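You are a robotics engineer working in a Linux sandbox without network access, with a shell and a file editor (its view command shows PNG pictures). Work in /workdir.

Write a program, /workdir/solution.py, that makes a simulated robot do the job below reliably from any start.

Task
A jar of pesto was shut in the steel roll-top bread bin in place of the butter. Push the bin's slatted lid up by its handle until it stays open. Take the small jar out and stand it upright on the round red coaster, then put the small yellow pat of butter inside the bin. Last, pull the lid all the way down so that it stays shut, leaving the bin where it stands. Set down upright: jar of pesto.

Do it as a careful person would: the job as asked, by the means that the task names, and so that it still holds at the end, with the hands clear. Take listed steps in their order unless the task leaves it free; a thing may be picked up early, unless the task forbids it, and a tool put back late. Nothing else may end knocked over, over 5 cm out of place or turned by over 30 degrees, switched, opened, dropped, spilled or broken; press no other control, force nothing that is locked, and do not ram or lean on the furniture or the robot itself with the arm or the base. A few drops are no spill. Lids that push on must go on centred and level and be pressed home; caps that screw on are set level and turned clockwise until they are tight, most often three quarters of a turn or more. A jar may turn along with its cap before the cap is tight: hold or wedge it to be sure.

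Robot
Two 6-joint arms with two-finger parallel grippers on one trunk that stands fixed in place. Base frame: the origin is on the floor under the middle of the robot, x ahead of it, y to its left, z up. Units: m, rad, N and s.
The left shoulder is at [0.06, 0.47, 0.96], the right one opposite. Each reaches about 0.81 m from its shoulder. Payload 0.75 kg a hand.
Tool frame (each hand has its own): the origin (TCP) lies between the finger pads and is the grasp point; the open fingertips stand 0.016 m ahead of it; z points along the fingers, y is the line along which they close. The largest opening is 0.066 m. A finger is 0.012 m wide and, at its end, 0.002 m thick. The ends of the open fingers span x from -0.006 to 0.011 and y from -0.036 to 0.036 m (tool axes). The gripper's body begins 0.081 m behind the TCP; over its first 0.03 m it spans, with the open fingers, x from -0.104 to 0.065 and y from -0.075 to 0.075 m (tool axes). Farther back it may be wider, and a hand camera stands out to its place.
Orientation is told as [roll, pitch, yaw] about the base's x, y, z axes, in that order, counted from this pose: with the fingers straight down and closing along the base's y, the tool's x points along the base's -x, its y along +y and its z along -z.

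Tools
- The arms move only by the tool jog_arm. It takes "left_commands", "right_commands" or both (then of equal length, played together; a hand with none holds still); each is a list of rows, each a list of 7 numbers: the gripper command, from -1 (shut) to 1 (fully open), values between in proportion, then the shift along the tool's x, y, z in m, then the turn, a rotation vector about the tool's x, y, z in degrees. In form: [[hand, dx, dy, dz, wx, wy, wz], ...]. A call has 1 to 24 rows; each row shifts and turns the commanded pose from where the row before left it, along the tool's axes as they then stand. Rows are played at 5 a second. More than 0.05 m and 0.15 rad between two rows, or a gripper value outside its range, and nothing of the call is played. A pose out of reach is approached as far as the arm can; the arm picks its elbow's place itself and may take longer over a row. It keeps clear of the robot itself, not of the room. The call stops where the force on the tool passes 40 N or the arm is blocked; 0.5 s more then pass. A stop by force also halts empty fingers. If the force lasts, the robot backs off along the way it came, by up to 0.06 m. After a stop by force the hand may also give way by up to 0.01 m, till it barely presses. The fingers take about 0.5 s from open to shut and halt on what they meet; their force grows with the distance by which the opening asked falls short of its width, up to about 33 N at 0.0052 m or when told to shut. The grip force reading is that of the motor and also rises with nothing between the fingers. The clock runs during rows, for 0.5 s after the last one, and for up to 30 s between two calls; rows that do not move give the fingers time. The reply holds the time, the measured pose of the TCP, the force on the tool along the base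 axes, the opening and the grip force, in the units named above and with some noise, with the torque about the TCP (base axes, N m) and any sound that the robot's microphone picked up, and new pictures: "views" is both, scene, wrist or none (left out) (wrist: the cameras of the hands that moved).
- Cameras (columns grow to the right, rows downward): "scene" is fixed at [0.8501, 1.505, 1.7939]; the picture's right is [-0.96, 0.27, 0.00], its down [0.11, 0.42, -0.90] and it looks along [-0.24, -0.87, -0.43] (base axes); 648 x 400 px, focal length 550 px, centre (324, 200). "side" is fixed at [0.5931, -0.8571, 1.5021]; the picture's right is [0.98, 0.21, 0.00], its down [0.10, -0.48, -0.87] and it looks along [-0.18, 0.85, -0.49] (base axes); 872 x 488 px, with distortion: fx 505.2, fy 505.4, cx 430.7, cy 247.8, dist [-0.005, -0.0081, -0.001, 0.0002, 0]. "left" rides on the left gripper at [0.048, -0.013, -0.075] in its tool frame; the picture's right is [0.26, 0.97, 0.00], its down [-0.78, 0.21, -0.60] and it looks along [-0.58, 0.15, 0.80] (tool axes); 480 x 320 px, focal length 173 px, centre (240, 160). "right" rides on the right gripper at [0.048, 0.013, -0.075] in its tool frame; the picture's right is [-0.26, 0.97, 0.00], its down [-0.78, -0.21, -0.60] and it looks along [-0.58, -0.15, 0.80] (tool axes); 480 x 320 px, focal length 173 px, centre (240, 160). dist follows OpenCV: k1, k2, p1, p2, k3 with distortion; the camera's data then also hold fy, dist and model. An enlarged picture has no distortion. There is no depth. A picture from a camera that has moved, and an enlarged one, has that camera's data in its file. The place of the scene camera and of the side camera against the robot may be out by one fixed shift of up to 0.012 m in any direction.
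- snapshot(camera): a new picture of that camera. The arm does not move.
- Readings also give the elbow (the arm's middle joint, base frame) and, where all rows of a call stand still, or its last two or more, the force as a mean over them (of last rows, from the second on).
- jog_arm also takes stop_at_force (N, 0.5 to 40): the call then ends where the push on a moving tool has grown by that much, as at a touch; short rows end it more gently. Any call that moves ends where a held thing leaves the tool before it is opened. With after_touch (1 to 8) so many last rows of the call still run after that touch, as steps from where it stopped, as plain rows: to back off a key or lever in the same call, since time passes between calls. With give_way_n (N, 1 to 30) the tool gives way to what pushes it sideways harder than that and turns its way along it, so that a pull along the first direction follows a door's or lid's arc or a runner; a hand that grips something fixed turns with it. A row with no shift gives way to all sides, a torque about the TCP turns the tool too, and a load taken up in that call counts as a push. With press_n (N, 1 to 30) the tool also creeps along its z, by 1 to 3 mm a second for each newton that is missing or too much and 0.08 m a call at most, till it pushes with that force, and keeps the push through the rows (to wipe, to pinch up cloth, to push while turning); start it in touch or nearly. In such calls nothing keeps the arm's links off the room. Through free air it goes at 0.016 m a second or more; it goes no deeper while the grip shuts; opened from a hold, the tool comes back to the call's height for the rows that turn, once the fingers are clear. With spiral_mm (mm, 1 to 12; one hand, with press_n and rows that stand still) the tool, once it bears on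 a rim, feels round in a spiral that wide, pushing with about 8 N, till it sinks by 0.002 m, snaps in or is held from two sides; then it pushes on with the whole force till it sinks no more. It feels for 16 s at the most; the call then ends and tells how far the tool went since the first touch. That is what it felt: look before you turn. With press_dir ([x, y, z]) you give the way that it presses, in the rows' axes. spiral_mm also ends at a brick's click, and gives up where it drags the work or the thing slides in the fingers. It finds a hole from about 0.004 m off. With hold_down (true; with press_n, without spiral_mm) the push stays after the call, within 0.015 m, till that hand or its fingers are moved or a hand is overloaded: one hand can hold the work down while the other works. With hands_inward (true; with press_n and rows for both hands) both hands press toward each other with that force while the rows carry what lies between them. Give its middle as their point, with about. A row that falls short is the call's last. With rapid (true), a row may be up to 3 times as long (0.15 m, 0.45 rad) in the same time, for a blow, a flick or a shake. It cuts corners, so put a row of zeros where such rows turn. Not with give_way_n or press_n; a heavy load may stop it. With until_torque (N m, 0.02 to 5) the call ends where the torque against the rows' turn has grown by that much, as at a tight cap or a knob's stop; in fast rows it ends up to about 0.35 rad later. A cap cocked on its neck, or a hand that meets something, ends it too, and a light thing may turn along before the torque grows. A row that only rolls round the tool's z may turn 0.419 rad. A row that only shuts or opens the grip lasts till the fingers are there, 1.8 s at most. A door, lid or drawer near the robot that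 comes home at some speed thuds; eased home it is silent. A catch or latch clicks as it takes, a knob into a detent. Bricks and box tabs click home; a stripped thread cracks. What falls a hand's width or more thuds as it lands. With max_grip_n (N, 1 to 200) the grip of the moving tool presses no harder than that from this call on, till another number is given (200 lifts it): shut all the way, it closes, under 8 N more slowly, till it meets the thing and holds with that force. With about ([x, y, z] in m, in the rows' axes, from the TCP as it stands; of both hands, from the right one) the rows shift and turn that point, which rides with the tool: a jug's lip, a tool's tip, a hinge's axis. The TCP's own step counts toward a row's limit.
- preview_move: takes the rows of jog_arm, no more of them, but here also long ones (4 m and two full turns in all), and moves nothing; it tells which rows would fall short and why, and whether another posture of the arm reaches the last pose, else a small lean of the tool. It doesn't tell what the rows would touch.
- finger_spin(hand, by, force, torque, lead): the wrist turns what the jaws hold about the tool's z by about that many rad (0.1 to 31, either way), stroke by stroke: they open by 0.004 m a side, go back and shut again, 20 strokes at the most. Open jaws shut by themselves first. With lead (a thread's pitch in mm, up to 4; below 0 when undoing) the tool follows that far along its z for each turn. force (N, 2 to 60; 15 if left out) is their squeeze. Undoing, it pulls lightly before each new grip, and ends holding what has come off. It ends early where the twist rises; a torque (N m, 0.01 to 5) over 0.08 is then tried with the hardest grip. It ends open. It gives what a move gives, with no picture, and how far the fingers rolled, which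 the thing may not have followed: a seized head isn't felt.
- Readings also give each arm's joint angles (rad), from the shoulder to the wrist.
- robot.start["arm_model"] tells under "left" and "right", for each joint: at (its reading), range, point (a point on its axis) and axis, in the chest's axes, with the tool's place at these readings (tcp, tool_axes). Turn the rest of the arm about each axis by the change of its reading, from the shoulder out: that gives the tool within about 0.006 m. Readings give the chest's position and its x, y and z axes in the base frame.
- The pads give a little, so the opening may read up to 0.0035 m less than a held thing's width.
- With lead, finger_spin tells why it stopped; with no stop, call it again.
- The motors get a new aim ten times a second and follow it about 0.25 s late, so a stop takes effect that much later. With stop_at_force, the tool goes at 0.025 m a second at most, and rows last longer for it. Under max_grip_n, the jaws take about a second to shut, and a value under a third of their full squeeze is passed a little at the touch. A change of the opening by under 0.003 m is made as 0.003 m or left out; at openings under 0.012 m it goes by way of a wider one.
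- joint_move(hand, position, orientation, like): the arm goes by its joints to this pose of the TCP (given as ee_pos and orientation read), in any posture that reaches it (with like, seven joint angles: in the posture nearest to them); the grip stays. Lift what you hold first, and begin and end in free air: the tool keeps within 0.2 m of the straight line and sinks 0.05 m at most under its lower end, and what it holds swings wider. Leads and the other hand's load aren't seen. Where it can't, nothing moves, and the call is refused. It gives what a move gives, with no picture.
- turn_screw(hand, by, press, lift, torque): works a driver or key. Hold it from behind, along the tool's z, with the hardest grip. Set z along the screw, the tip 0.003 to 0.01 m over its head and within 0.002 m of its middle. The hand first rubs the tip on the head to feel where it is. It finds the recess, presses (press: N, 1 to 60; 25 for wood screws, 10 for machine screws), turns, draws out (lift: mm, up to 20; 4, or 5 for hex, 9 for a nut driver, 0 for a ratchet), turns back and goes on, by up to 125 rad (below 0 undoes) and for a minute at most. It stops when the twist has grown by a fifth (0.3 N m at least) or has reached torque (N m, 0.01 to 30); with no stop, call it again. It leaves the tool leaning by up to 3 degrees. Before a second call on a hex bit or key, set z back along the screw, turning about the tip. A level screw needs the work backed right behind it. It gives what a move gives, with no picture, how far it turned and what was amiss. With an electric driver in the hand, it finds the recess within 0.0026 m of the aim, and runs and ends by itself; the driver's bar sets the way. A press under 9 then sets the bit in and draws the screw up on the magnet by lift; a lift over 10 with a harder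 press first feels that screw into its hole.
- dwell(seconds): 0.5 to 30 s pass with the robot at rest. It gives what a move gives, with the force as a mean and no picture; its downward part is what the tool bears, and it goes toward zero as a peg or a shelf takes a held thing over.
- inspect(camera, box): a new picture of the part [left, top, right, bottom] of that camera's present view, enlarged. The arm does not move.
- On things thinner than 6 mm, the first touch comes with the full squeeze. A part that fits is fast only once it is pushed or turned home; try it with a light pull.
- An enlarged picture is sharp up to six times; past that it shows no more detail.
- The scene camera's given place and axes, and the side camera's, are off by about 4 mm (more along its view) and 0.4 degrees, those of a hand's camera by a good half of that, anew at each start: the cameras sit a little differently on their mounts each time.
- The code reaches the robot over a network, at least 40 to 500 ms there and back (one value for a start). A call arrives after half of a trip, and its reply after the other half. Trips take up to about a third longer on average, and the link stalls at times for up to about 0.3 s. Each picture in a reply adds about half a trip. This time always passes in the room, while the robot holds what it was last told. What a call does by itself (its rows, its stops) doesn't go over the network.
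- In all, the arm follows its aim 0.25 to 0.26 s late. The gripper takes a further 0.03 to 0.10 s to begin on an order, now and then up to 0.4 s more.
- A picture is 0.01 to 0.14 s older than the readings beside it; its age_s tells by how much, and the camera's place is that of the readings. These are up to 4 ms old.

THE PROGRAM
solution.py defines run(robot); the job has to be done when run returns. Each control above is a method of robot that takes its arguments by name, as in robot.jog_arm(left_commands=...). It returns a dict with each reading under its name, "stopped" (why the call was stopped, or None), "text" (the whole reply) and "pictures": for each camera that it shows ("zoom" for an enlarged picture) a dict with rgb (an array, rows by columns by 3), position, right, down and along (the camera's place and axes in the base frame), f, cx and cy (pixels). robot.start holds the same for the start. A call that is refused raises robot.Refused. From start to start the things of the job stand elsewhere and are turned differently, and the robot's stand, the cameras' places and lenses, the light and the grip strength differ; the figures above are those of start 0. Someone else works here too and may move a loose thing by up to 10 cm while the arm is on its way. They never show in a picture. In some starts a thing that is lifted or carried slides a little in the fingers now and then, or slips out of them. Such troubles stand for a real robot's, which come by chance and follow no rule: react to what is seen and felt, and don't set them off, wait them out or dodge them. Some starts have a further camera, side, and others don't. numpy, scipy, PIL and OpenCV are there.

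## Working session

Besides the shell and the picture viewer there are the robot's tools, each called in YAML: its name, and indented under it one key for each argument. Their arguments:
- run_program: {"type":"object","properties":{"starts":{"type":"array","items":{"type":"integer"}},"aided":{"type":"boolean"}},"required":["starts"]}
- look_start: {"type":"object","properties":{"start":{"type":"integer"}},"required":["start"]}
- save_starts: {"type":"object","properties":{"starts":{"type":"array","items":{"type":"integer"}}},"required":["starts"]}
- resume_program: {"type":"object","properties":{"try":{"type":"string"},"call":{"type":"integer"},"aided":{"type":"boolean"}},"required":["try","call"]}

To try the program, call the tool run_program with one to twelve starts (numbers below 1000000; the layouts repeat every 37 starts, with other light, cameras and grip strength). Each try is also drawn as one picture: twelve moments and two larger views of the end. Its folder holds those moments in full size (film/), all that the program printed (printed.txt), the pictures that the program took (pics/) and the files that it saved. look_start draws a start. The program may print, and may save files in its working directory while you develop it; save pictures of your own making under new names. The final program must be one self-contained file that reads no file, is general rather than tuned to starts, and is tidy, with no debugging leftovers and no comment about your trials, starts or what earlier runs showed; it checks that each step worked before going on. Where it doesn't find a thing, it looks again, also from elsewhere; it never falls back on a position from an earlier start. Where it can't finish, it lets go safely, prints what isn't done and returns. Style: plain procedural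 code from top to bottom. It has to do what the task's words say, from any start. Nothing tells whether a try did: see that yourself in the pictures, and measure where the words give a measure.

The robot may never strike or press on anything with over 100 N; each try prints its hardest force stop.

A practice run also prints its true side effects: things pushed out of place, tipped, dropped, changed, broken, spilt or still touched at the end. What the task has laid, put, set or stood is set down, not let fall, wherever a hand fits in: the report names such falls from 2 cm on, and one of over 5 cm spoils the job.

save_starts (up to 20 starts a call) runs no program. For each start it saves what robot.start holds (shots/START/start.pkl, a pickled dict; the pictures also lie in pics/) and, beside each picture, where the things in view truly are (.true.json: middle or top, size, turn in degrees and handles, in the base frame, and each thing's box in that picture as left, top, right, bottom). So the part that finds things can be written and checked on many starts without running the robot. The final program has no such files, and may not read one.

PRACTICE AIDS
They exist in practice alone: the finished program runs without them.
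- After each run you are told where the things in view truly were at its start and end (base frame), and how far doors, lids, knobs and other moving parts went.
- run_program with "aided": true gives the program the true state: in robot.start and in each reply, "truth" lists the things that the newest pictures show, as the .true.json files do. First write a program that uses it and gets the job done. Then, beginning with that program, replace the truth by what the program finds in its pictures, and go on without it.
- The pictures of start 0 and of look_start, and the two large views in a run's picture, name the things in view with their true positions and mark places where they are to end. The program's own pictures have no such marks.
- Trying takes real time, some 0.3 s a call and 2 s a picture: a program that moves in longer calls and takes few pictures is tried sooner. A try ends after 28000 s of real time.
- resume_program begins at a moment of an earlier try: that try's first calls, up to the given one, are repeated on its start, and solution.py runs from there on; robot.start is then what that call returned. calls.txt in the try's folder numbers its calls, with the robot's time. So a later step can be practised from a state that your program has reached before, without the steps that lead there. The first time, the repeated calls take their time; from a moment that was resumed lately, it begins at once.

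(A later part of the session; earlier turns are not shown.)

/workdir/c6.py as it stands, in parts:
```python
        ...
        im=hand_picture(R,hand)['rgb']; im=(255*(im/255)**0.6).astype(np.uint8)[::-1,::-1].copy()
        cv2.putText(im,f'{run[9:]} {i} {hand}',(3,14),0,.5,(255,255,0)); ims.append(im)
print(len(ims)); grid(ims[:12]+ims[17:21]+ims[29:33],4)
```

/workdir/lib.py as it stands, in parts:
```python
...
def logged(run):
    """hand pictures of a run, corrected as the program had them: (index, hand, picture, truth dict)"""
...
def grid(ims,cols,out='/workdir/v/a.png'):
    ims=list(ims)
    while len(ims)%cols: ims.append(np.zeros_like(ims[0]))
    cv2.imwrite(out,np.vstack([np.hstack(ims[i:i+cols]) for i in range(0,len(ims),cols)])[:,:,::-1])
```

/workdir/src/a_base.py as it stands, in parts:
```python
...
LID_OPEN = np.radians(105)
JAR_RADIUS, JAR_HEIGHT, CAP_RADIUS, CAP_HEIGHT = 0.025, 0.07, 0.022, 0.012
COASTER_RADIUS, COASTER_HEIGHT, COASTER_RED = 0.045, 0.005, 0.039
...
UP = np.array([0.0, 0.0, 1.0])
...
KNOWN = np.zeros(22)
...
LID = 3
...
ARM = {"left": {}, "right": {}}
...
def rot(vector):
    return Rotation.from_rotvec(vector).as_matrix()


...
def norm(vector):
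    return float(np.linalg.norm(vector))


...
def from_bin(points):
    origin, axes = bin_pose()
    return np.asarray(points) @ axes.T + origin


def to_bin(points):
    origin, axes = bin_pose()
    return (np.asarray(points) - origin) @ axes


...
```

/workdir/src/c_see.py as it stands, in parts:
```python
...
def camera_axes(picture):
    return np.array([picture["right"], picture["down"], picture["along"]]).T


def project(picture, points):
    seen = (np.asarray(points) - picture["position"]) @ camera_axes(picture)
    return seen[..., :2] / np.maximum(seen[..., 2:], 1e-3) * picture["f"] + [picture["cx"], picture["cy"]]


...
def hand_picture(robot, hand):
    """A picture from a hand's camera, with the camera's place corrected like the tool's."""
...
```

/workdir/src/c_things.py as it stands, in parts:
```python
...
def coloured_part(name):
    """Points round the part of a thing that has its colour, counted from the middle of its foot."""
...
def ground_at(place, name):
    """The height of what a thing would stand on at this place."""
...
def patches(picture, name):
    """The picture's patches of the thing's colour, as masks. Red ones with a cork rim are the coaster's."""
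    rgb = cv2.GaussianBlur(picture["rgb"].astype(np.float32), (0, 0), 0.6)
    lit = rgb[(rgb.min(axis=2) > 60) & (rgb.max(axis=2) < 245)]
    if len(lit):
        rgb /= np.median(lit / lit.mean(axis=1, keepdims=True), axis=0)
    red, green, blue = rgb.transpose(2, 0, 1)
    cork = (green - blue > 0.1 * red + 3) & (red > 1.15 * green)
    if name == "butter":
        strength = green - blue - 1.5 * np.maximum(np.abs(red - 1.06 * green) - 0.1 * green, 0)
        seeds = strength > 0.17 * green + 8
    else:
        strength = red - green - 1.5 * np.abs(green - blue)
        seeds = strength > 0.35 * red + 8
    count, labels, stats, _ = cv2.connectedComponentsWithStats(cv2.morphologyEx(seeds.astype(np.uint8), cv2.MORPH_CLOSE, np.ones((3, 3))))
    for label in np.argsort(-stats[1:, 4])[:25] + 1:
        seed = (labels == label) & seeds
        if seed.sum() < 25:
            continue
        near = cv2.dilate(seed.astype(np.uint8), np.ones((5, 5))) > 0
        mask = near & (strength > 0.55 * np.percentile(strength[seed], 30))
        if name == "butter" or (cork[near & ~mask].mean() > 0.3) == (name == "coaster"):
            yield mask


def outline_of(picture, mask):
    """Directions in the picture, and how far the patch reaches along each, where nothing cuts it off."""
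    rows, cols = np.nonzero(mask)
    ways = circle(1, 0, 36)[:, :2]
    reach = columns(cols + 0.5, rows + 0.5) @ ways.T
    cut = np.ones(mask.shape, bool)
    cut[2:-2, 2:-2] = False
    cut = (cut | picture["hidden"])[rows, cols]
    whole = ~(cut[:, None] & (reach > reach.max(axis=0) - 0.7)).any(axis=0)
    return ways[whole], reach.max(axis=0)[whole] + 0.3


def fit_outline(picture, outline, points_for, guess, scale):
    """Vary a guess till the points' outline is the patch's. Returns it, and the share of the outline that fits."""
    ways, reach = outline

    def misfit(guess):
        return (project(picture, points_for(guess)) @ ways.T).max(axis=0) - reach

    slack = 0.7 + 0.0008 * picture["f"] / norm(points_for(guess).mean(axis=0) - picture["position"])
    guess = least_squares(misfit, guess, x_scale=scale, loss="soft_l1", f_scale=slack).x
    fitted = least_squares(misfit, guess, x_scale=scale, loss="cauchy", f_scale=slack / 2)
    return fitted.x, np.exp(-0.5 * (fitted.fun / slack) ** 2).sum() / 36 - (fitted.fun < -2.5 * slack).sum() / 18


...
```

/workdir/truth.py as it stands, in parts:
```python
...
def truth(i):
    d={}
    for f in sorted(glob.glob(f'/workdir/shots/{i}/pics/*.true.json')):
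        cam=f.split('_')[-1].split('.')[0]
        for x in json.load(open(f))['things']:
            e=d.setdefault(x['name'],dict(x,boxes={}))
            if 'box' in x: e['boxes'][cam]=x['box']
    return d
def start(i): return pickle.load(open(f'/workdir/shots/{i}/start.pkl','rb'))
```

```bash
cd /workdir && cat lib.py fake.py truth.py mont.py c13.py; ls runs shots | head -80
```

```text
import glob,pickle,sys
src=''.join(open(f).read() for f in sorted(glob.glob('/workdir/src/[a-d]_*.py')))
exec(src)
def trace(*a): pass
def trace_fit(*a): pass
def trace_picture(*a): pass
def trace_known(*a): pass
def trace_route(*a): pass
def logged(run):
    """hand pictures of a run, corrected as the program had them: (index, hand, picture, truth dict)"""
    L=pickle.load(open(f'/workdir/runs/{run}/log.pkl','rb')); T={}
    for i,(m,k,r,st) in enumerate(L):
        for t in r.get('truth') or []: T[t['name']]=t
        if m=='snapshot' and k['camera'] in ARM:
            for h in ARM: ARM[h].update(st[0][h])
            KNOWN[:]=st[1]; DOUBT[:]=st[2]; THINGS.clear(); THINGS.update(st[3])
            class R:
                def snapshot(s,camera,r=r): return r
            yield i,k['camera'],R(),dict(T)
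def grid(ims,cols,out='/workdir/v/a.png'):
    ims=list(ims)
    while len(ims)%cols: ims.append(np.zeros_like(ims[0]))
    cv2.imwrite(out,np.vstack([np.hstack(ims[i:i+cols]) for i in range(0,len(ims),cols)])[:,:,::-1])
# kinematic stand-in for the robot: checks plans offline
import sys,pickle,time,numpy as np,os
from truth import truth,start
os.makedirs('/tmp/fake',exist_ok=True); code=open('/workdir/solution.py').read(); os.chdir('/tmp/fake')
for s in map(int,sys.argv[1:]):
    G={}; exec(code,G); R=G['Rotation']
    class F:
        Refused=Exception
        def __init__(f):
            f.start=start(s); f.t=0; f.p={h:(np.array(f.start[h+'_ee_pos']),R.from_euler('xyz',f.start[h+'_orientation']).as_matrix()@G['TOOL_DOWN']) for h in('left','right')}; f.o=dict(left=.066,right=.066)
        def rep(f):
            o=dict(stopped=None,text='',time_s=f.t,pictures=f.start['pictures'],truth=list(truth(s).values()))
            for h,(p,A) in f.p.items(): o[h+'_ee_pos']=p;o[h+'_orientation']=R.from_matrix(A@G['TOOL_DOWN']).as_euler('xyz');o[h+'_opening']=f.o[h]
            return o
        def snapshot(f,camera): return f.rep()
        def jog_arm(f,**k):
            for h in f.p:
                for r in k.get(h+'_commands',[]):
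                    p,A=f.p[h]; f.p[h]=(p+A@r[1:4],A@G['rot'](np.radians(r[4:]))); f.o[h]=(r[0]+1)*.033; f.t+=.2
            f.t+=.7; return f.rep()
    def fb(robot):
        L=truth(s)['bread bin lid']; G['KNOWN'][:3]=*L['pivot'][:2],np.arctan2(-L['axis'][0],L['axis'][1]); return True
    G['find_bin']=fb; G['sight_on_bin']=lambda *a:True; G['lead_for']=lambda q,w:0*q
    G['print']=lambda *a:None
    t=time.time(); G['run'](F()); print('start',s,'cpu %.0f'%(time.time()-t)); print('\n'.join(l for l in G['_OUT'] if 'route' in l or 'end' in l))
import pickle, json, glob
def truth(i):
    d={}
    for f in sorted(glob.glob(f'/workdir/shots/{i}/pics/*.true.json')):
        cam=f.split('_')[-1].split('.')[0]
        for x in json.load(open(f))['things']:
            e=d.setdefault(x['name'],dict(x,boxes={}))
            if 'box' in x: e['boxes'][cam]=x['box']
    return d
def start(i): return pickle.load(open(f'/workdir/shots/{i}/start.pkl','rb'))
import sys,glob,cv2,numpy as np
def mont(fs,cols=3,w=600,h=400,out='/workdir/v/a.png'):
    ims=[]
    for f in fs:
        im=cv2.imread(f);s=min(w/im.shape[1],h/im.shape[0]);im=cv2.resize(im,None,fx=s,fy=s,interpolation=cv2.INTER_AREA if s<1 else cv2.INTER_CUBIC)
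        o=np.zeros((h,w,3),np.uint8);o[:im.shape[0],:im.shape[1]]=im[:h,:w]
        cv2.putText(o,f.replace('runs/','').replace('pics/','').replace('start','s'),(3,h-6),0,0.45,(0,255,255),1);ims.append(o)
    while len(ims)%cols: ims.append(np.zeros((h,w,3),np.uint8))
    cv2.imwrite(out,np.vstack([np.hstack(ims[i:i+cols]) for i in range(0,len(ims),cols)]))
if __name__=='__main__':
    cols=int(sys.argv[1]);w=int(sys.argv[2]);mont(sys.argv[3:],cols,w,w*2//3)
from lib import *
import lib
NAMES={'jar':'jar of pesto','coaster':'cork coaster','butter':'butter pat'}
caps=[];cs=[]
for run in ('010_start13','010_start29','010_start1'):
    K=None
    for i,hand,R,T in logged(run):
        if KNOWN[LID]<1 or ARM[hand]['opening']<.06: continue
        p=hand_picture(R,hand); L=T['bread bin lid']; out=[]
        for n in NAMES:
            f=spot(p,n)
            if f: 
                b=f[0]; t=T[NAMES[n]]; e=to_bin(b['foot'])[:2]-((np.array(t['centre'])-L['pivot'])@rot(UP*np.arctan2(-L['axis'][0],L['axis'][1])))[:2]
                out+=[n,np.round(e*1000),'%.2f'%b['sure']]+(['%.0f'%((b['heading']-t['yaw']+90)%180-90)] if n=='butter' else [])+['%.2f'%x['sure'] for x in f[1:] if norm(x['foot']-b['foot'])>.02][:1]+['|']
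                if n!='butter' and b['sure']>.5:
                    for m in patches(p,n):
                        o=outline_of(p,m)
                        if len(o[0])==36 and m.sum()==b['pixels']:
                            if n=='jar': caps.append(fit_outline(p,o,lambda g:np.vstack([circle(g[2],.07),circle(g[2],.07-g[3])])+[g[0],g[1],.916],np.r_[b['foot'][:2],.022,.012],[.01]*4)[0][2:])
                            else: cs.append(fit_outline(p,o,lambda g:circle(g[2],.005)+[g[0],g[1],.91],np.r_[b['foot'][:2],.04],[.01]*3)[0][2])
        print(run[9:],i,hand[0],*out)
print(np.median(caps,0),np.std(caps,0),np.median(cs),np.std(cs))
runs:
003_start1
003_start2
004_start2
005_start16
005_start4
005_start7
006_start31
007_start0
007_start36
007_start37
008_start2
009_start0
009_start20
009_start7
010_start1
010_start13
010_start29

shots:
0
1
10
11
12
13
14
15
16
17
18
19
2
20
21
22
23
24
25
26
27
28
29
3
30
31
32
33
34
35
36
37
38
39
4
5
6
7
8
9
```

```bash
cd /workdir && python3 mont.py 2 800 start0/pics/000_scene.png start0/pics/000_side.png start0/pics/000_left.png start0/pics/000_right.png; ls runs/010_start13 runs/010_start13/*/ | head -80; python3 -c "
from truth import *
import numpy as np
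for i in range(37):
    T=truth(i); L=T['bread bin lid']; print(i, np.round(L['pivot'][:2],3), round(np.degrees(np.arctan2(-L['axis'][0],L['axis'][1]))), 'coaster', T.get('cork coaster',{}).get('centre'), 'butter', T.get('butter pat',{}).get('centre'), T.get('butter pat',{}).get('yaw'), 'side' in start(i)['pictures'])
"
```

```text
runs/010_start13:
calls.txt
dbg_005_fit.jpg
dbg_008_fit.jpg
dbg_011_fit.jpg
dbg_061_fit.jpg
film
film.png
log.pkl
pics
printed.txt
solution.py
trace.txt

runs/010_start13/film/:
00_0s.png
01_7s.png
02_19s.png
03_39s.png
04_51s.png
05_62s.png
06_73s.png
07_87s.png
08_100s.png
09_119s.png
10_138s.png
11_154s.png

runs/010_start13/pics/:
000_left.json
000_left.png
000_right.json
000_right.png
000_scene.json
000_scene.png
000_side.json
000_side.png
001_scene.json
001_scene.png
002_side.json
002_side.png
005_right.json
005_right.png
010_left.json
010_left.png
014_left.json
014_left.png
017_left.json
017_left.png
026_left.json
026_left.png
030_left.json
030_left.png
034_left.json
034_left.png
037_left.json
037_left.png
040_left.json
040_left.png
042_left.json
042_left.png
045_left.json
045_left.png
050_right.json
050_right.png
052_right.json
052_right.png
055_right.json
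055_right.png
057_right.json
057_right.png
060_right.json
060_right.png
062_right.json
062_right.png
065_right.json
065_right.png
081_left.json
081_left.png
0 [0.608 0.1  ] 0 coaster [0.694, -0.229, 0.912] butter [0.692, -0.325, 0.917] 23.0 True
1 [0.608 0.2  ] 0 coaster [0.536, -0.072, 0.912] butter [0.654, -0.32, 0.917] -58.0 True
2 [0.608 0.15 ] 0 coaster [0.637, -0.154, 0.912] butter [0.543, -0.2, 0.917] -26.0 True
3 [0.608 0.2  ] 0 coaster [0.529, -0.125, 0.912] butter [0.679, -0.253, 0.917] -17.0 True
4 [0.558 0.05 ] 0 coaster [0.643, -0.206, 0.912] butter [0.545, -0.289, 0.917] -65.0 True
5 [0.608 0.15 ] 0 coaster [0.527, -0.154, 0.912] butter [0.631, -0.35, 0.917] -77.0 True
6 [0.535 0.034] -2 coaster [0.506, -0.341, 0.912] butter [0.452, -0.445, 0.917] 47.0 True
7 [0.558 0.05 ] 0 coaster [0.643, -0.258, 0.912] butter [0.533, -0.419, 0.917] 177.0 True
8 [0.587 0.144] -10 coaster [0.62, -0.123, 0.912] butter [0.512, -0.346, 0.917] 46.0 True
9 [0.535 0.168] 2 coaster [0.529, -0.141, 0.912] butter [0.528, -0.383, 0.917] 93.0 True
10 [0.558 0.05 ] 0 coaster [0.572, -0.217, 0.912] butter [0.45, -0.269, 0.917] 58.0 True
11 [0.558 0.2  ] 0 coaster [0.474, -0.051, 0.912] butter [0.467, -0.256, 0.917] -131.0 True
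12 [0.537 0.164] 5 coaster [0.565, -0.14, 0.912] butter [0.533, -0.261, 0.917] 85.0 True
13 [0.55  0.018] 5 coaster [0.49, -0.251, 0.912] butter [0.641, -0.345, 0.917] 59.0 True
14 [0.558 0.15 ] 0 coaster [0.617, -0.217, 0.912] butter [0.637, -0.374, 0.917] 35.0 True
15 [0.544 0.054] 4 coaster [0.638, -0.239, 0.912] butter [0.501, -0.341, 0.917] 78.0 True
16 [0.545 0.06 ] 2 coaster [0.506, -0.2, 0.912] butter [0.473, -0.295, 0.917] -136.0 True
17 [0.558 0.2  ] 0 coaster [0.532, -0.148, 0.912] butter [0.628, -0.174, 0.917] -154.0 True
18 [0.558 0.15 ] 0 coaster [0.579, -0.12, 0.912] butter [0.555, -0.333, 0.917] 98.0 True
19 [0.558 0.2  ] 0 coaster [0.572, -0.154, 0.912] butter [0.607, -0.283, 0.917] -85.0 True
20 [0.558 0.05 ] 0 coaster [0.535, -0.31, 0.912] butter [0.651, -0.32, 0.917] 156.0 True
21 [0.558 0.05 ] 0 coaster [0.636, -0.259, 0.912] butter [0.515, -0.262, 0.917] -163.0 True
22 [0.546 0.054] -6 coaster [0.57, -0.22, 0.912] butter [0.456, -0.231, 0.917] 0.0 True
23 [0.558 0.2  ] 0 coaster [0.573, -0.101, 0.912] butter [0.515, -0.251, 0.917] 170.0 True
24 [0.558 0.15 ] 0 coaster [0.55, -0.217, 0.912] butter [0.594, -0.382, 0.917] -25.0 True
25 [0.531 0.133] -2 coaster [0.578, -0.208, 0.912] butter [0.652, -0.323, 0.917] 18.0 True
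26 [0.558 0.15 ] 0 coaster [0.56, -0.173, 0.912] butter [0.553, -0.407, 0.917] -113.0 True
27 [0.555 0.162] 3 coaster [0.498, -0.129, 0.912] butter [0.574, -0.323, 0.917] 37.0 True
28 [0.558 0.05 ] 0 coaster [0.582, -0.213, 0.912] butter [0.48, -0.456, 0.917] -162.0 True
29 [0.558 0.25 ] 0 coaster [0.485, -0.051, 0.912] butter [0.467, -0.142, 0.917] 74.0 True
30 [0.532 0.152] 8 coaster [0.628, -0.13, 0.912] butter [0.522, -0.211, 0.917] 116.0 True
31 [0.558 0.05 ] 0 coaster [0.661, -0.229, 0.912] butter [0.573, -0.238, 0.917] -27.0 True
32 [0.558 0.25 ] 0 coaster [0.499, 0.0, 0.912] butter [0.571, -0.293, 0.917] -37.0 True
33 [0.558 0.05 ] 0 coaster [0.602, -0.228, 0.912] butter [0.616, -0.366, 0.917] 75.0 True
34 [0.558 0.15 ] 0 coaster [0.624, -0.16, 0.912] butter [0.572, -0.284, 0.917] 4.0 True
35 [0.558 0.15 ] 0 coaster [0.59, -0.189, 0.912] butter [0.499, -0.307, 0.917] -84.0 True
36 [0.608 0.1  ] 0 coaster [0.561, -0.231, 0.912] butter [0.665, -0.222, 0.917] -172.0 True
```

View /workdir/v/a.png

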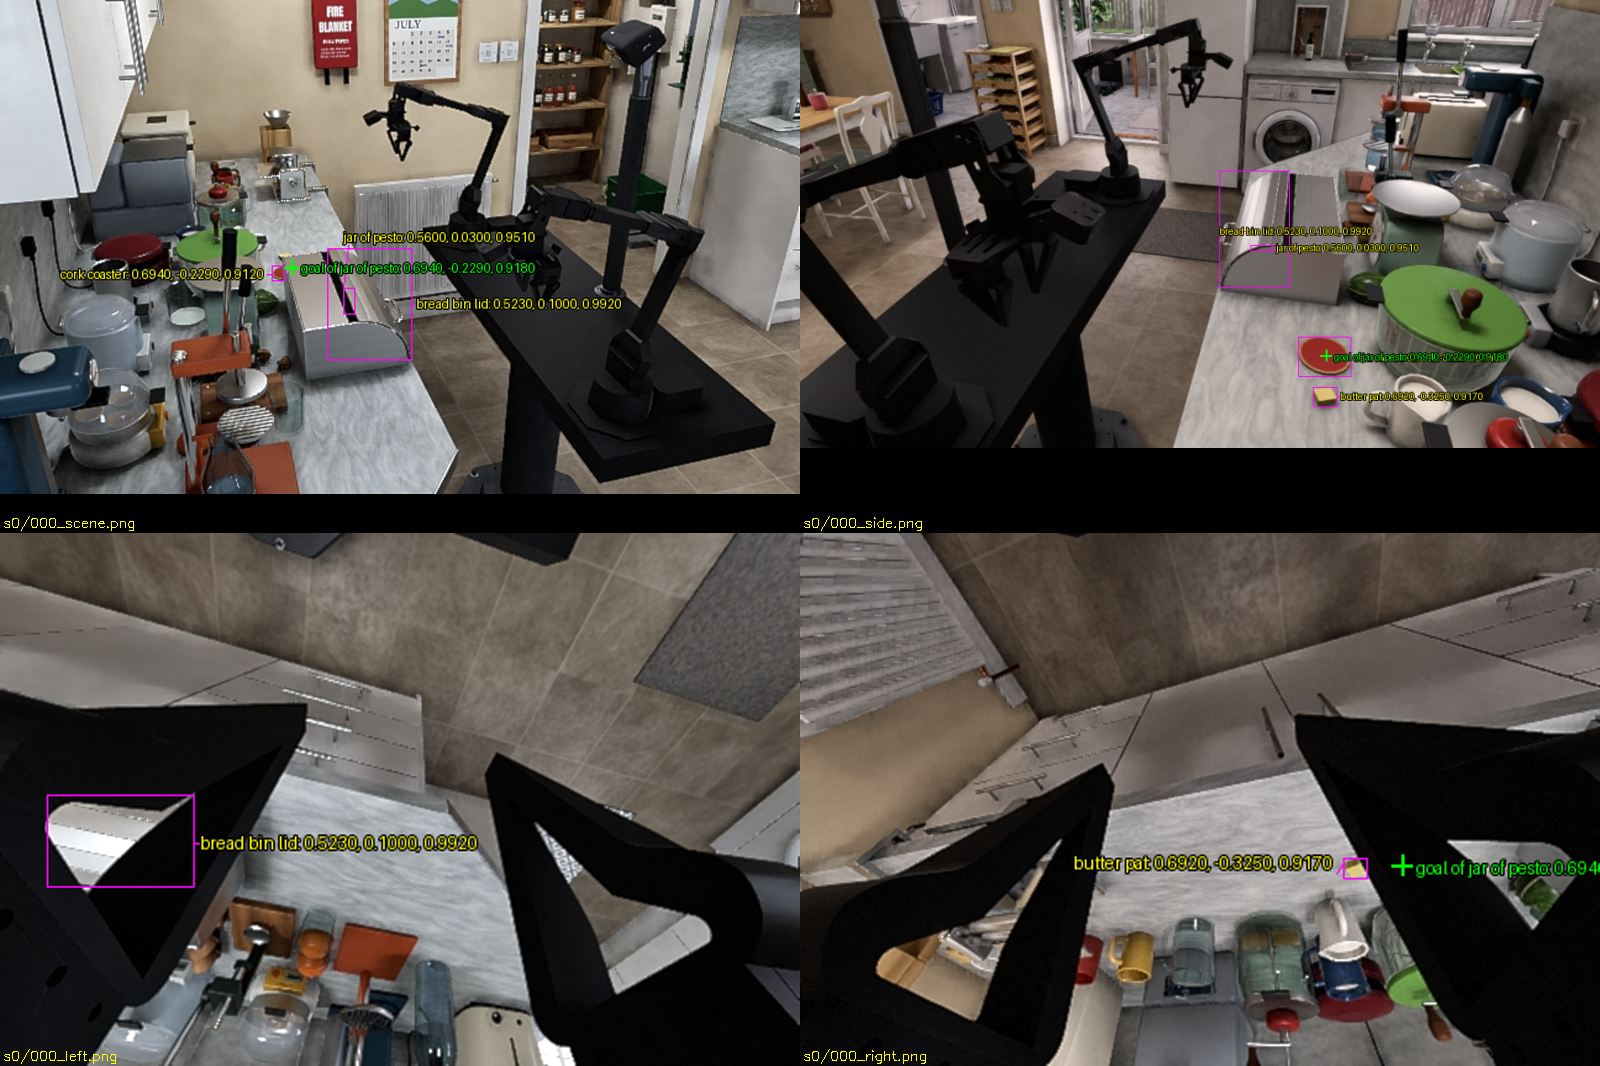

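```bash
cd /workdir && cp -r src old/src2 && python3 - <<'E'
import re
p='src/a_base.py'; s=open(p).read()
s=s.replace("0.025, 0.07, 0.022, 0.012","0.025, 0.07, 0.022, 0.0165")
open(p,'w').write(s)
p='src/c_things.py'; s=open(p).read()
i=s.index("def fit_outline")
s=s[:i]+'''def fit_outline(picture, outline, part, foot, heading):
    """Shift and turn the part till its outline is the patch's. Returns its foot, its heading and how well it fits."""
    ways, reach = outline
    distance = norm(foot - picture["position"])
    slack = 0.7 + 0.0008 * picture["f"] / distance

    def misfit(guess):
        pixels = project(picture, part @ rot(guess[3] * UP).T + foot + guess[:3])
        return np.r_[(pixels @ ways.T).max(axis=0) - reach, np.full(6, guess[2] / (0.002 + 0.012 * distance))]

    guess = np.array([0, 0, 0, heading])
    for loss, scale in (("soft_l1", slack), ("cauchy", slack / 2)):
        fitted = least_squares(misfit, guess, x_scale=[0.01, 0.01, 0.01, 0.5], loss=loss, f_scale=scale)
        guess = fitted.x
    off, raised = fitted.fun[:-6] / slack, fitted.fun[-1]
    sure = (np.exp(-0.5 * off ** 2).sum() - 2 * (off < -2.5).sum()) / 36 - 0.03 * raised ** 2
    return foot + guess[:3] * [1, 1, 0], np.degrees(guess[3]), sure


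def spot(picture, name):
    """Where the picture shows the thing standing: its foot, its heading and how sure that is; or None."""
    part, found = coloured_part(name), []
    for mask in patches(picture, name):
        rows, cols = np.nonzero(mask)
        ray = camera_axes(picture) @ [cols.mean() + 0.5 - picture["cx"], rows.mean() + 0.5 - picture["cy"], picture["f"]]
        outline = outline_of(picture, mask)
        if len(outline[0]) < 16:
            continue
        sizes = [np.ptp(part, axis=0).max(), max(np.ptp(rows), np.ptp(cols))]
        place = picture["position"] + ray * min(sizes[0] / sizes[1], 1.0) - part.mean(axis=0)
        for heading in (0.0, 0.8, 1.6, 2.4) if name == "butter" else (0.0,):
            foot = place
            for _ in range(2):
                foot, turn, sure = fit_outline(picture, outline, part, np.r_[foot[:2], ground_at(foot, name)], heading)
            x, y, _ = to_bin(foot)
            if -0.25 < x < 0.22 and -0.75 < y < 0.3:
                found.append({"foot": foot, "heading": turn, "sure": sure, "pixels": int(mask.sum())})
    return sorted(found, key=lambda one: -one["sure"])


'''
open(p,'w').write(s)
E
cat > c13.py <<'E'
from lib import *
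import lib,time
NAMES={'jar':'jar of pesto','coaster':'cork coaster','butter':'butter pat'}
for run in sys.argv[1:]:
    for i,hand,R,T in logged(run):
        if KNOWN[LID]<1 or ARM[hand]['opening']<.06: continue
        p=hand_picture(R,hand); L=T['bread bin lid']; out=[];t0=time.time()
        for n in NAMES:
            f=spot(p,n)
            if f: 
                b=f[0]; t=T[NAMES[n]]; e=to_bin(b['foot'])[:2]-((np.array(t['centre'])-L['pivot'])@rot(UP*np.arctan2(-L['axis'][0],L['axis'][1])))[:2]
                out+=[n,np.round(e*1000),'%.2f'%b['sure'],'d%.2f'%norm(b['foot']-p['position'])]+(['%.0f'%((b['heading']-t['yaw']+90)%180-90)] if n=='butter' else [])+['%.2f'%x['sure'] for x in f[1:] if norm(x['foot']-b['foot'])>.02][:1]+['|']
        print(run[9:],i,hand[0],*out,'%.1fs'%(time.time()-t0))
E
python3 c13.py 010_start13 010_start29 010_start1
```

```text
13 25 l jar [ 2. -3.] 0.88 d0.34 | coaster [ 4. -8.] 0.64 d0.45 | 0.1s
13 27 l jar [ 20. -10.] 0.84 d0.34 | coaster [ 42. -64.] 0.60 d0.49 | butter [  54. -107.] 0.48 d0.70 -20 0.42 | 0.6s
13 29 l jar [10. -6.] 0.83 d0.23 | coaster [ 33. -86.] -0.49 d0.41 | butter [-116.   -7.] -4.63 d0.43 -40 -4.78 | 0.6s
13 31 l jar [ 1. -4.] 0.84 d0.35 | coaster [ 4. -9.] 0.65 d0.45 | 0.1s
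13 33 l jar [ 3. -4.] 0.83 d0.27 -2.12 | coaster [ 30. -87.] -0.25 d0.46 | 0.1s
13 36 r jar [ 1. -1.] 0.89 d0.32 | coaster [ 0. -1.] 0.98 d0.35 | butter [ 42. -34.] 0.74 d0.55 9 0.70 | 0.4s
13 38 r jar [30.  7.] 0.88 d0.33 -2.30 | coaster [4. 3.] 0.94 d0.33 | butter [ 44. -22.] 0.89 d0.55 -9 0.04 | 1.6s
13 40 r jar [10.  6.] 0.89 d0.23 | coaster [ 5. -0.] 0.44 d0.26 | butter [ 18. -10.] 0.74 d0.43 -15 | 0.5s
13 42 r jar [8. 1.] 0.76 d0.36 | coaster [-0. -3.] 0.99 d0.35 | butter [ 9. -8.] 0.58 d0.49 -71 0.53 | 0.3s
13 44 r jar [-0.  2.] 0.82 d0.31 | coaster [1. 0.] 0.80 d0.26 | butter [ 33. -13.] 0.83 d0.44 -4 0.72 | 0.4s
13 46 r jar [ 9. 15.] -0.13 d0.41 -18.82 | coaster [2. 1.] 0.47 d0.30 | butter [10. -1.] 0.60 d0.36 86 -0.30 | 0.9s
13 48 r jar [ 223. -484.] -8.00 d0.43 | butter [37. 18.] -0.44 d0.38 5 -3.38 | 0.7s
29 24 l jar [ 2. -2.] 0.91 d0.33 | coaster [ 6. -5.] 0.49 d0.42 | butter [ 279. -156.] 0.32 d0.74 -38 | 0.5s
29 26 l jar [26. -3.] 0.74 d0.33 -1.88 | butter [ 280. -118.] 0.05 d0.71 63 | 0.4s
29 28 l jar [ 8. -1.] 0.81 d0.23 | butter [ 261. -130.] -0.05 d0.62 -34 -0.50 | 0.6s
29 30 l jar [ 2. -2.] 0.94 d0.35 | coaster [ 4. -3.] 0.98 d0.44 | butter [ 22. -45.] 0.57 d0.53 -2 | 0.1s
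29 32 l jar [ 5. -3.] 0.83 d0.28 | coaster [ 6. -4.] 0.98 d0.38 | butter [ 17. -25.] 0.93 d0.47 9 | 0.2s
29 35 r jar [-4. -2.] 0.81 d0.31 | 0.1s
29 37 r jar [31. 11.] 0.81 d0.33 | 0.1s
29 39 r jar [6. 5.] 0.73 d0.24 | 0.1s
29 41 r jar [-6. -2.] 0.86 d0.35 | butter [199.  47.] -13.79 d0.43 -42 | 0.2s
29 43 r jar [-4.  1.] 0.83 d0.32 | 0.1s
29 45 r jar [-4. -6.] 0.49 d0.45 -6.78 | coaster [-3. -3.] 0.68 d0.30 | butter [ 199. -167.] -3.53 d0.40 -22 | 0.4s
29 47 r jar [ 247. -514.] -6.91 d0.45 -18.52 | coaster [-4. -4.] 0.48 d0.37 | butter [-6. -1.] 0.41 d0.32 89 -0.76 | 1.3s
1 24 l jar [ 1. -3.] 0.92 d0.33 | coaster [ 4. -4.] 0.51 d0.41 | butter [  6. -16.] 0.41 d0.66 75 | 0.1s
1 26 l jar [35. -3.] 0.86 d0.34 -1.76 | butter [77. 31.] -0.07 d0.66 -80 -0.20 | 1.6s
1 28 l jar [ 2. -2.] 0.85 d0.22 | butter [160. -47.] 0.03 d0.68 -83 -0.25 | 0.4s
1 30 l jar [ 2. -2.] 0.90 d0.35 | coaster [ 5. -5.] 0.98 d0.43 | 0.1s
1 32 l jar [-0. -2.] 0.89 d0.28 | coaster [ 6. -8.] 0.81 d0.37 | butter [ 24. -34.] 0.82 d0.65 -6 0.56 | 0.1s
1 35 r jar [-4.  0.] 0.83 d0.31 | 0.1s
1 37 r jar [32. 13.] 0.64 d0.33 -2.97 | coaster [ 9. -4.] 0.47 d0.32 | 1.0s
1 39 r jar [11. 14.] 0.77 d0.24 | 0.1s
1 41 r jar [-5. -2.] 0.86 d0.35 | coaster [-5. -2.] 0.44 d0.30 | 0.2s
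1 43 r jar [-9. -1.] 0.83 d0.31 | 0.1s
1 45 r jar [ -6. -11.] 0.74 d0.43 -12.38 | coaster [-5. -2.] 0.59 d0.31 | butter [ 18. -14.] 0.49 d0.38 -1 | 0.3s
1 47 r jar [ 248. -512.] -6.15 d0.46 -9.15 | butter [-2. -1.] 0.57 d0.34 -84 -4.62 | 1.1s
```

```bash
cd /workdir && cat > c14.py <<'E'
from lib import *
import lib,time
NAMES={'jar':'jar of pesto','coaster':'cork coaster','butter':'butter pat'}
ims=[]
want={'010_start13':[(38,'jar'),(40,'jar'),(44,'jar'),(44,'butter'),(46,'butter'),(46,'coaster')],'010_start29':[(26,'jar'),(28,'jar'),(32,'butter'),(47,'butter'),(47,'coaster'),(45,'coaster')],'010_start1':[(37,'jar'),(39,'jar'),(28,'jar'),(45,'butter'),(47,'butter'),(45,'coaster')]}
for run in want:
    for i,hand,R,T in logged(run):
        for j,n in want[run]:
            if j!=i: continue
            p=hand_picture(R,hand); L=T['bread bin lid']; t=T[NAMES[n]]
            b=spot(p,n)[0]
            m=[m for m in patches(p,n) if m.sum()==b['pixels']][0]
            r,c=np.nonzero(m); r0,c0=int(r.mean()),int(c.mean()); h=32 if n!='butter' else 16
            big=np.pad(p['rgb'],((h,h),(h,h),(0,0)))[r0:r0+2*h,c0:c0+2*h]; mm=np.pad(m,h)[r0:r0+2*h,c0:c0+2*h]
            k=256//(2*h); im=cv2.resize((255*(big/255.)**.7).astype(np.uint8),None,fx=k,fy=k,interpolation=cv2.INTER_NEAREST)
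            cs,_=cv2.findContours(cv2.resize(mm.astype(np.uint8),None,fx=k,fy=k,interpolation=cv2.INTER_NEAREST),cv2.RETR_LIST,cv2.CHAIN_APPROX_NONE)
            cv2.drawContours(im,cs,-1,(0,255,0),1)
            loc=((np.array(t['centre'])-L['pivot'])@rot(UP*np.arctan2(-L['axis'][0],L['axis'][1]))); foot=from_bin([loc[0],loc[1],0]); foot[2]=ground_at(foot,n)
            u=(project(p,coloured_part(n)@rot(UP*np.radians(t.get('yaw',0) if n=='butter' else 0)).T+foot)-[c0-h,r0-h])*k
            cv2.polylines(im,[cv2.convexHull(u.astype(np.int32))],True,(0,200,255),1)
            cv2.putText(im,f'{run[9:]} {i}',(2,12),0,.45,(255,255,0))
            ims.append(im)
grid(ims,6)
E
python3 c14.py
```

```text
(no output)
```

View /workdir/v/a.png

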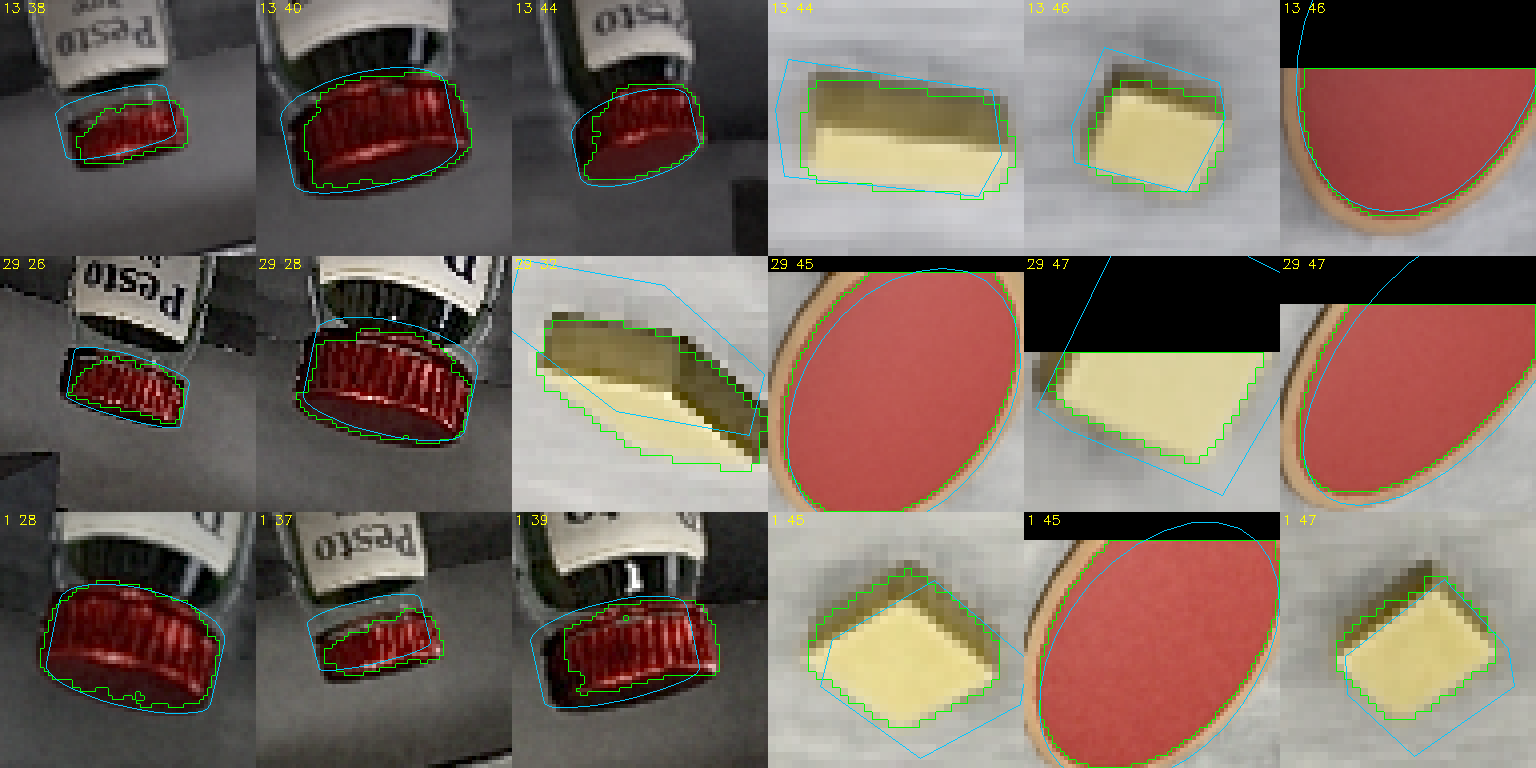

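```bash
cd /workdir && python3 - <<'E'
p='src/c_things.py'; s=open(p).read()
i=s.index('    if name == "butter":\n        strength'); j=s.index("def outline_of")
s=s[:i]+'''    if name == "butter":
        purity = (green - blue - 1.5 * np.maximum(np.abs(red - 1.06 * green) - 0.1 * green, 0)) / (green + 15)
    else:
        purity = (red - green - 1.5 * np.maximum(np.abs(green - blue) - 2, 0)) / (red + 15)
    edge, core = {"jar": (0.17, 0.42), "coaster": (0.24, 0.36), "butter": (0.13, 0.22)}[name]
    _, labels, stats, _ = cv2.connectedComponentsWithStats(cv2.morphologyEx((purity > edge).astype(np.uint8), cv2.MORPH_CLOSE, np.ones((3, 3))))
    for label in np.argsort(-stats[1:, 4])[:25] + 1:
        mask = labels == label
        rim = (cv2.dilate(mask.astype(np.uint8), np.ones((5, 5))) > 0) & ~mask & ~picture["hidden"]
        if (purity[mask] > core).sum() >= 20 and (name == "butter" or (cork[rim].sum() > 0.3 * rim.sum()) == (name == "coaster")):
            yield mask


'''+s[j:]
open(p,'w').write(s)
E
python3 c14.py; python3 c13.py 010_start13 010_start29 010_start1
```

```text
13 25 l jar [-15.   7.] 0.78 d0.33 | coaster [ 3. -7.] 0.66 d0.45 | butter [-117.  297.] -52.83 d0.34 81 -106.49 | 0.3s
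13 27 l jar [-10.   4.] 0.88 d0.31 | coaster [ 35. -53.] 0.58 d0.48 -2.83 | butter [ 39. -90.] 0.29 d0.68 -17 -0.03 | 0.6s
13 29 l jar [-5.  0.] 0.89 d0.21 | coaster [ 30. -77.] -0.34 d0.40 | butter [-144.   57.] -4.64 d0.36 51 -4.84 | 0.4s
13 31 l jar [-14.   7.] 0.67 d0.34 | coaster [ 2. -9.] 0.69 d0.45 | 0.1s
13 33 l jar [-10.   4.] 0.76 d0.26 -2.41 | coaster [  5. -12.] 0.58 d0.39 | 0.1s
13 36 r jar [-11.  -2.] 0.80 d0.31 | coaster [-2.  0.] 0.96 d0.35 | butter [ 15. -11.] 0.78 d0.51 4 -8.80 | 0.2s
13 38 r jar [5. 4.] 0.91 d0.31 -2.55 | coaster [-0.  6.] 0.91 d0.33 | butter [ 44. -23.] 0.97 d0.55 -7 0.91 | 1.6s
13 40 r jar [-2.  2.] 0.90 d0.22 | coaster [5. 1.] 0.44 d0.25 | butter [ 28. -19.] 0.90 d0.45 -2 | 0.7s
13 42 r jar [-9. -5.] 0.87 d0.35 | coaster [-3. -1.] 0.95 d0.35 | butter [ 7. -8.] 0.79 d0.48 4 | 0.2s
13 44 r jar [-11.  -4.] 0.87 d0.30 | coaster [-1.  1.] 0.79 d0.26 | butter [25. -9.] 0.88 d0.43 -2 -0.22 | 0.3s
13 46 r jar [  86. -301.] -20.62 d0.34 | butter [6. 1.] 0.85 d0.36 -1 -22.06 | 0.7s
13 48 r jar [ 151. -459.] -13.44 d0.38 | butter [18.  9.] 0.71 d0.37 3 -31.64 | 0.4s
29 24 l jar [-12.   0.] 0.84 d0.32 | coaster [ 7. -5.] 0.47 d0.42 | 0.2s
29 26 l jar [ 4. -2.] 0.87 d0.31 -1.89 | butter [ 300. -137.] -0.02 d0.73 63 -0.08 | 0.4s
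29 28 l jar [ 0. -1.] 0.89 d0.22 | butter [186. -44.] -1.15 d0.51 56 -1.37 | 0.9s
29 30 l jar [-12.   1.] 0.74 d0.35 | coaster [2. 1.] 0.95 d0.43 | butter [ 15. -27.] 0.85 d0.51 1 | 0.2s
29 32 l jar [-8. -1.] 0.82 d0.27 | coaster [ 3. -0.] 0.94 d0.38 | butter [ 16. -25.] 0.91 d0.46 7 | 0.2s
29 35 r jar [-17.  -9.] 0.78 d0.29 | butter [ 90. 332.] -0.06 d0.35 -39 | 0.2s
29 37 r jar [ 1. -1.] 0.79 d0.30 | 0.1s
29 39 r jar [-6. -2.] 0.85 d0.22 | 0.1s
29 41 r jar [-21. -16.] 0.72 d0.34 | butter [194.  47.] -14.39 d0.43 -39 | 0.4s
29 43 r jar [-15. -13.] 0.75 d0.30 | butter [ 71. 345.] -0.29 d0.35 -28 | 0.1s
29 45 r jar [-5. -3.] 0.37 d0.45 -8.81 | coaster [-3. -4.] 0.65 d0.30 | 0.5s
29 47 r jar [ 170. -502.] -11.61 d0.39 -22.58 | coaster [-3. -5.] 0.49 d0.37 | butter [ 100. -162.] -28.14 d0.32 56 | 0.3s
1 24 l jar [-12.   0.] 0.80 d0.32 | coaster [ 3. -3.] 0.51 d0.41 | butter [  7. -13.] 0.42 d0.66 -12 | 0.5s
1 26 l jar [ 4. -0.] 0.94 d0.31 -1.72 | butter [-40. 152.] -1.28 d0.49 -77 -1.87 | 0.9s
1 28 l jar [-5. -1.] 0.89 d0.21 | butter [65. 67.] -1.27 d0.54 -83 -1.66 | 1.3s
1 30 l jar [-13.   2.] 0.69 d0.34 | coaster [ 1. -0.] 0.97 d0.42 | 0.1s
1 32 l jar [-12.   1.] 0.79 d0.27 | coaster [ 3. -5.] 0.83 d0.37 | butter [ 48. -73.] 0.83 d0.70 1 0.57 | 0.2s
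1 35 r jar [-19.  -6.] 0.82 d0.30 | 0.1s
1 37 r jar [-4.  3.] 0.85 d0.29 | coaster [ 8. -3.] 0.45 d0.31 | 1.1s
1 39 r jar [-10.   1.] 0.90 d0.22 | butter [ -9. 478.] -0.06 d0.30 90 | 0.2s
1 41 r jar [-14.  -9.] 0.78 d0.34 -5.14 | coaster [-4. -1.] 0.43 d0.30 | butter [  0. 504.] -2.16 d0.44 -57 | 0.3s
1 43 r jar [-21. -14.] 0.79 d0.29 | butter [-70. 472.] -0.02 d0.34 -81 | 0.1s
1 45 r jar [-6. -7.] 0.27 d0.44 -13.37 | coaster [-5. -3.] 0.60 d0.31 | butter [ 6. -8.] 0.82 d0.37 -2 | 0.7s
1 47 r jar [  42. -653.] -9.51 d0.38 -11.01 | butter [-6. -2.] 0.83 d0.34 1 -28.82 | 0.9sTraceback (most recent call last):
  File "/workdir/c14.py", line 11, in <module>
    b=spot(p,n)[0]
      ~~~~~~~~~^^^
IndexError: list index out of range
```

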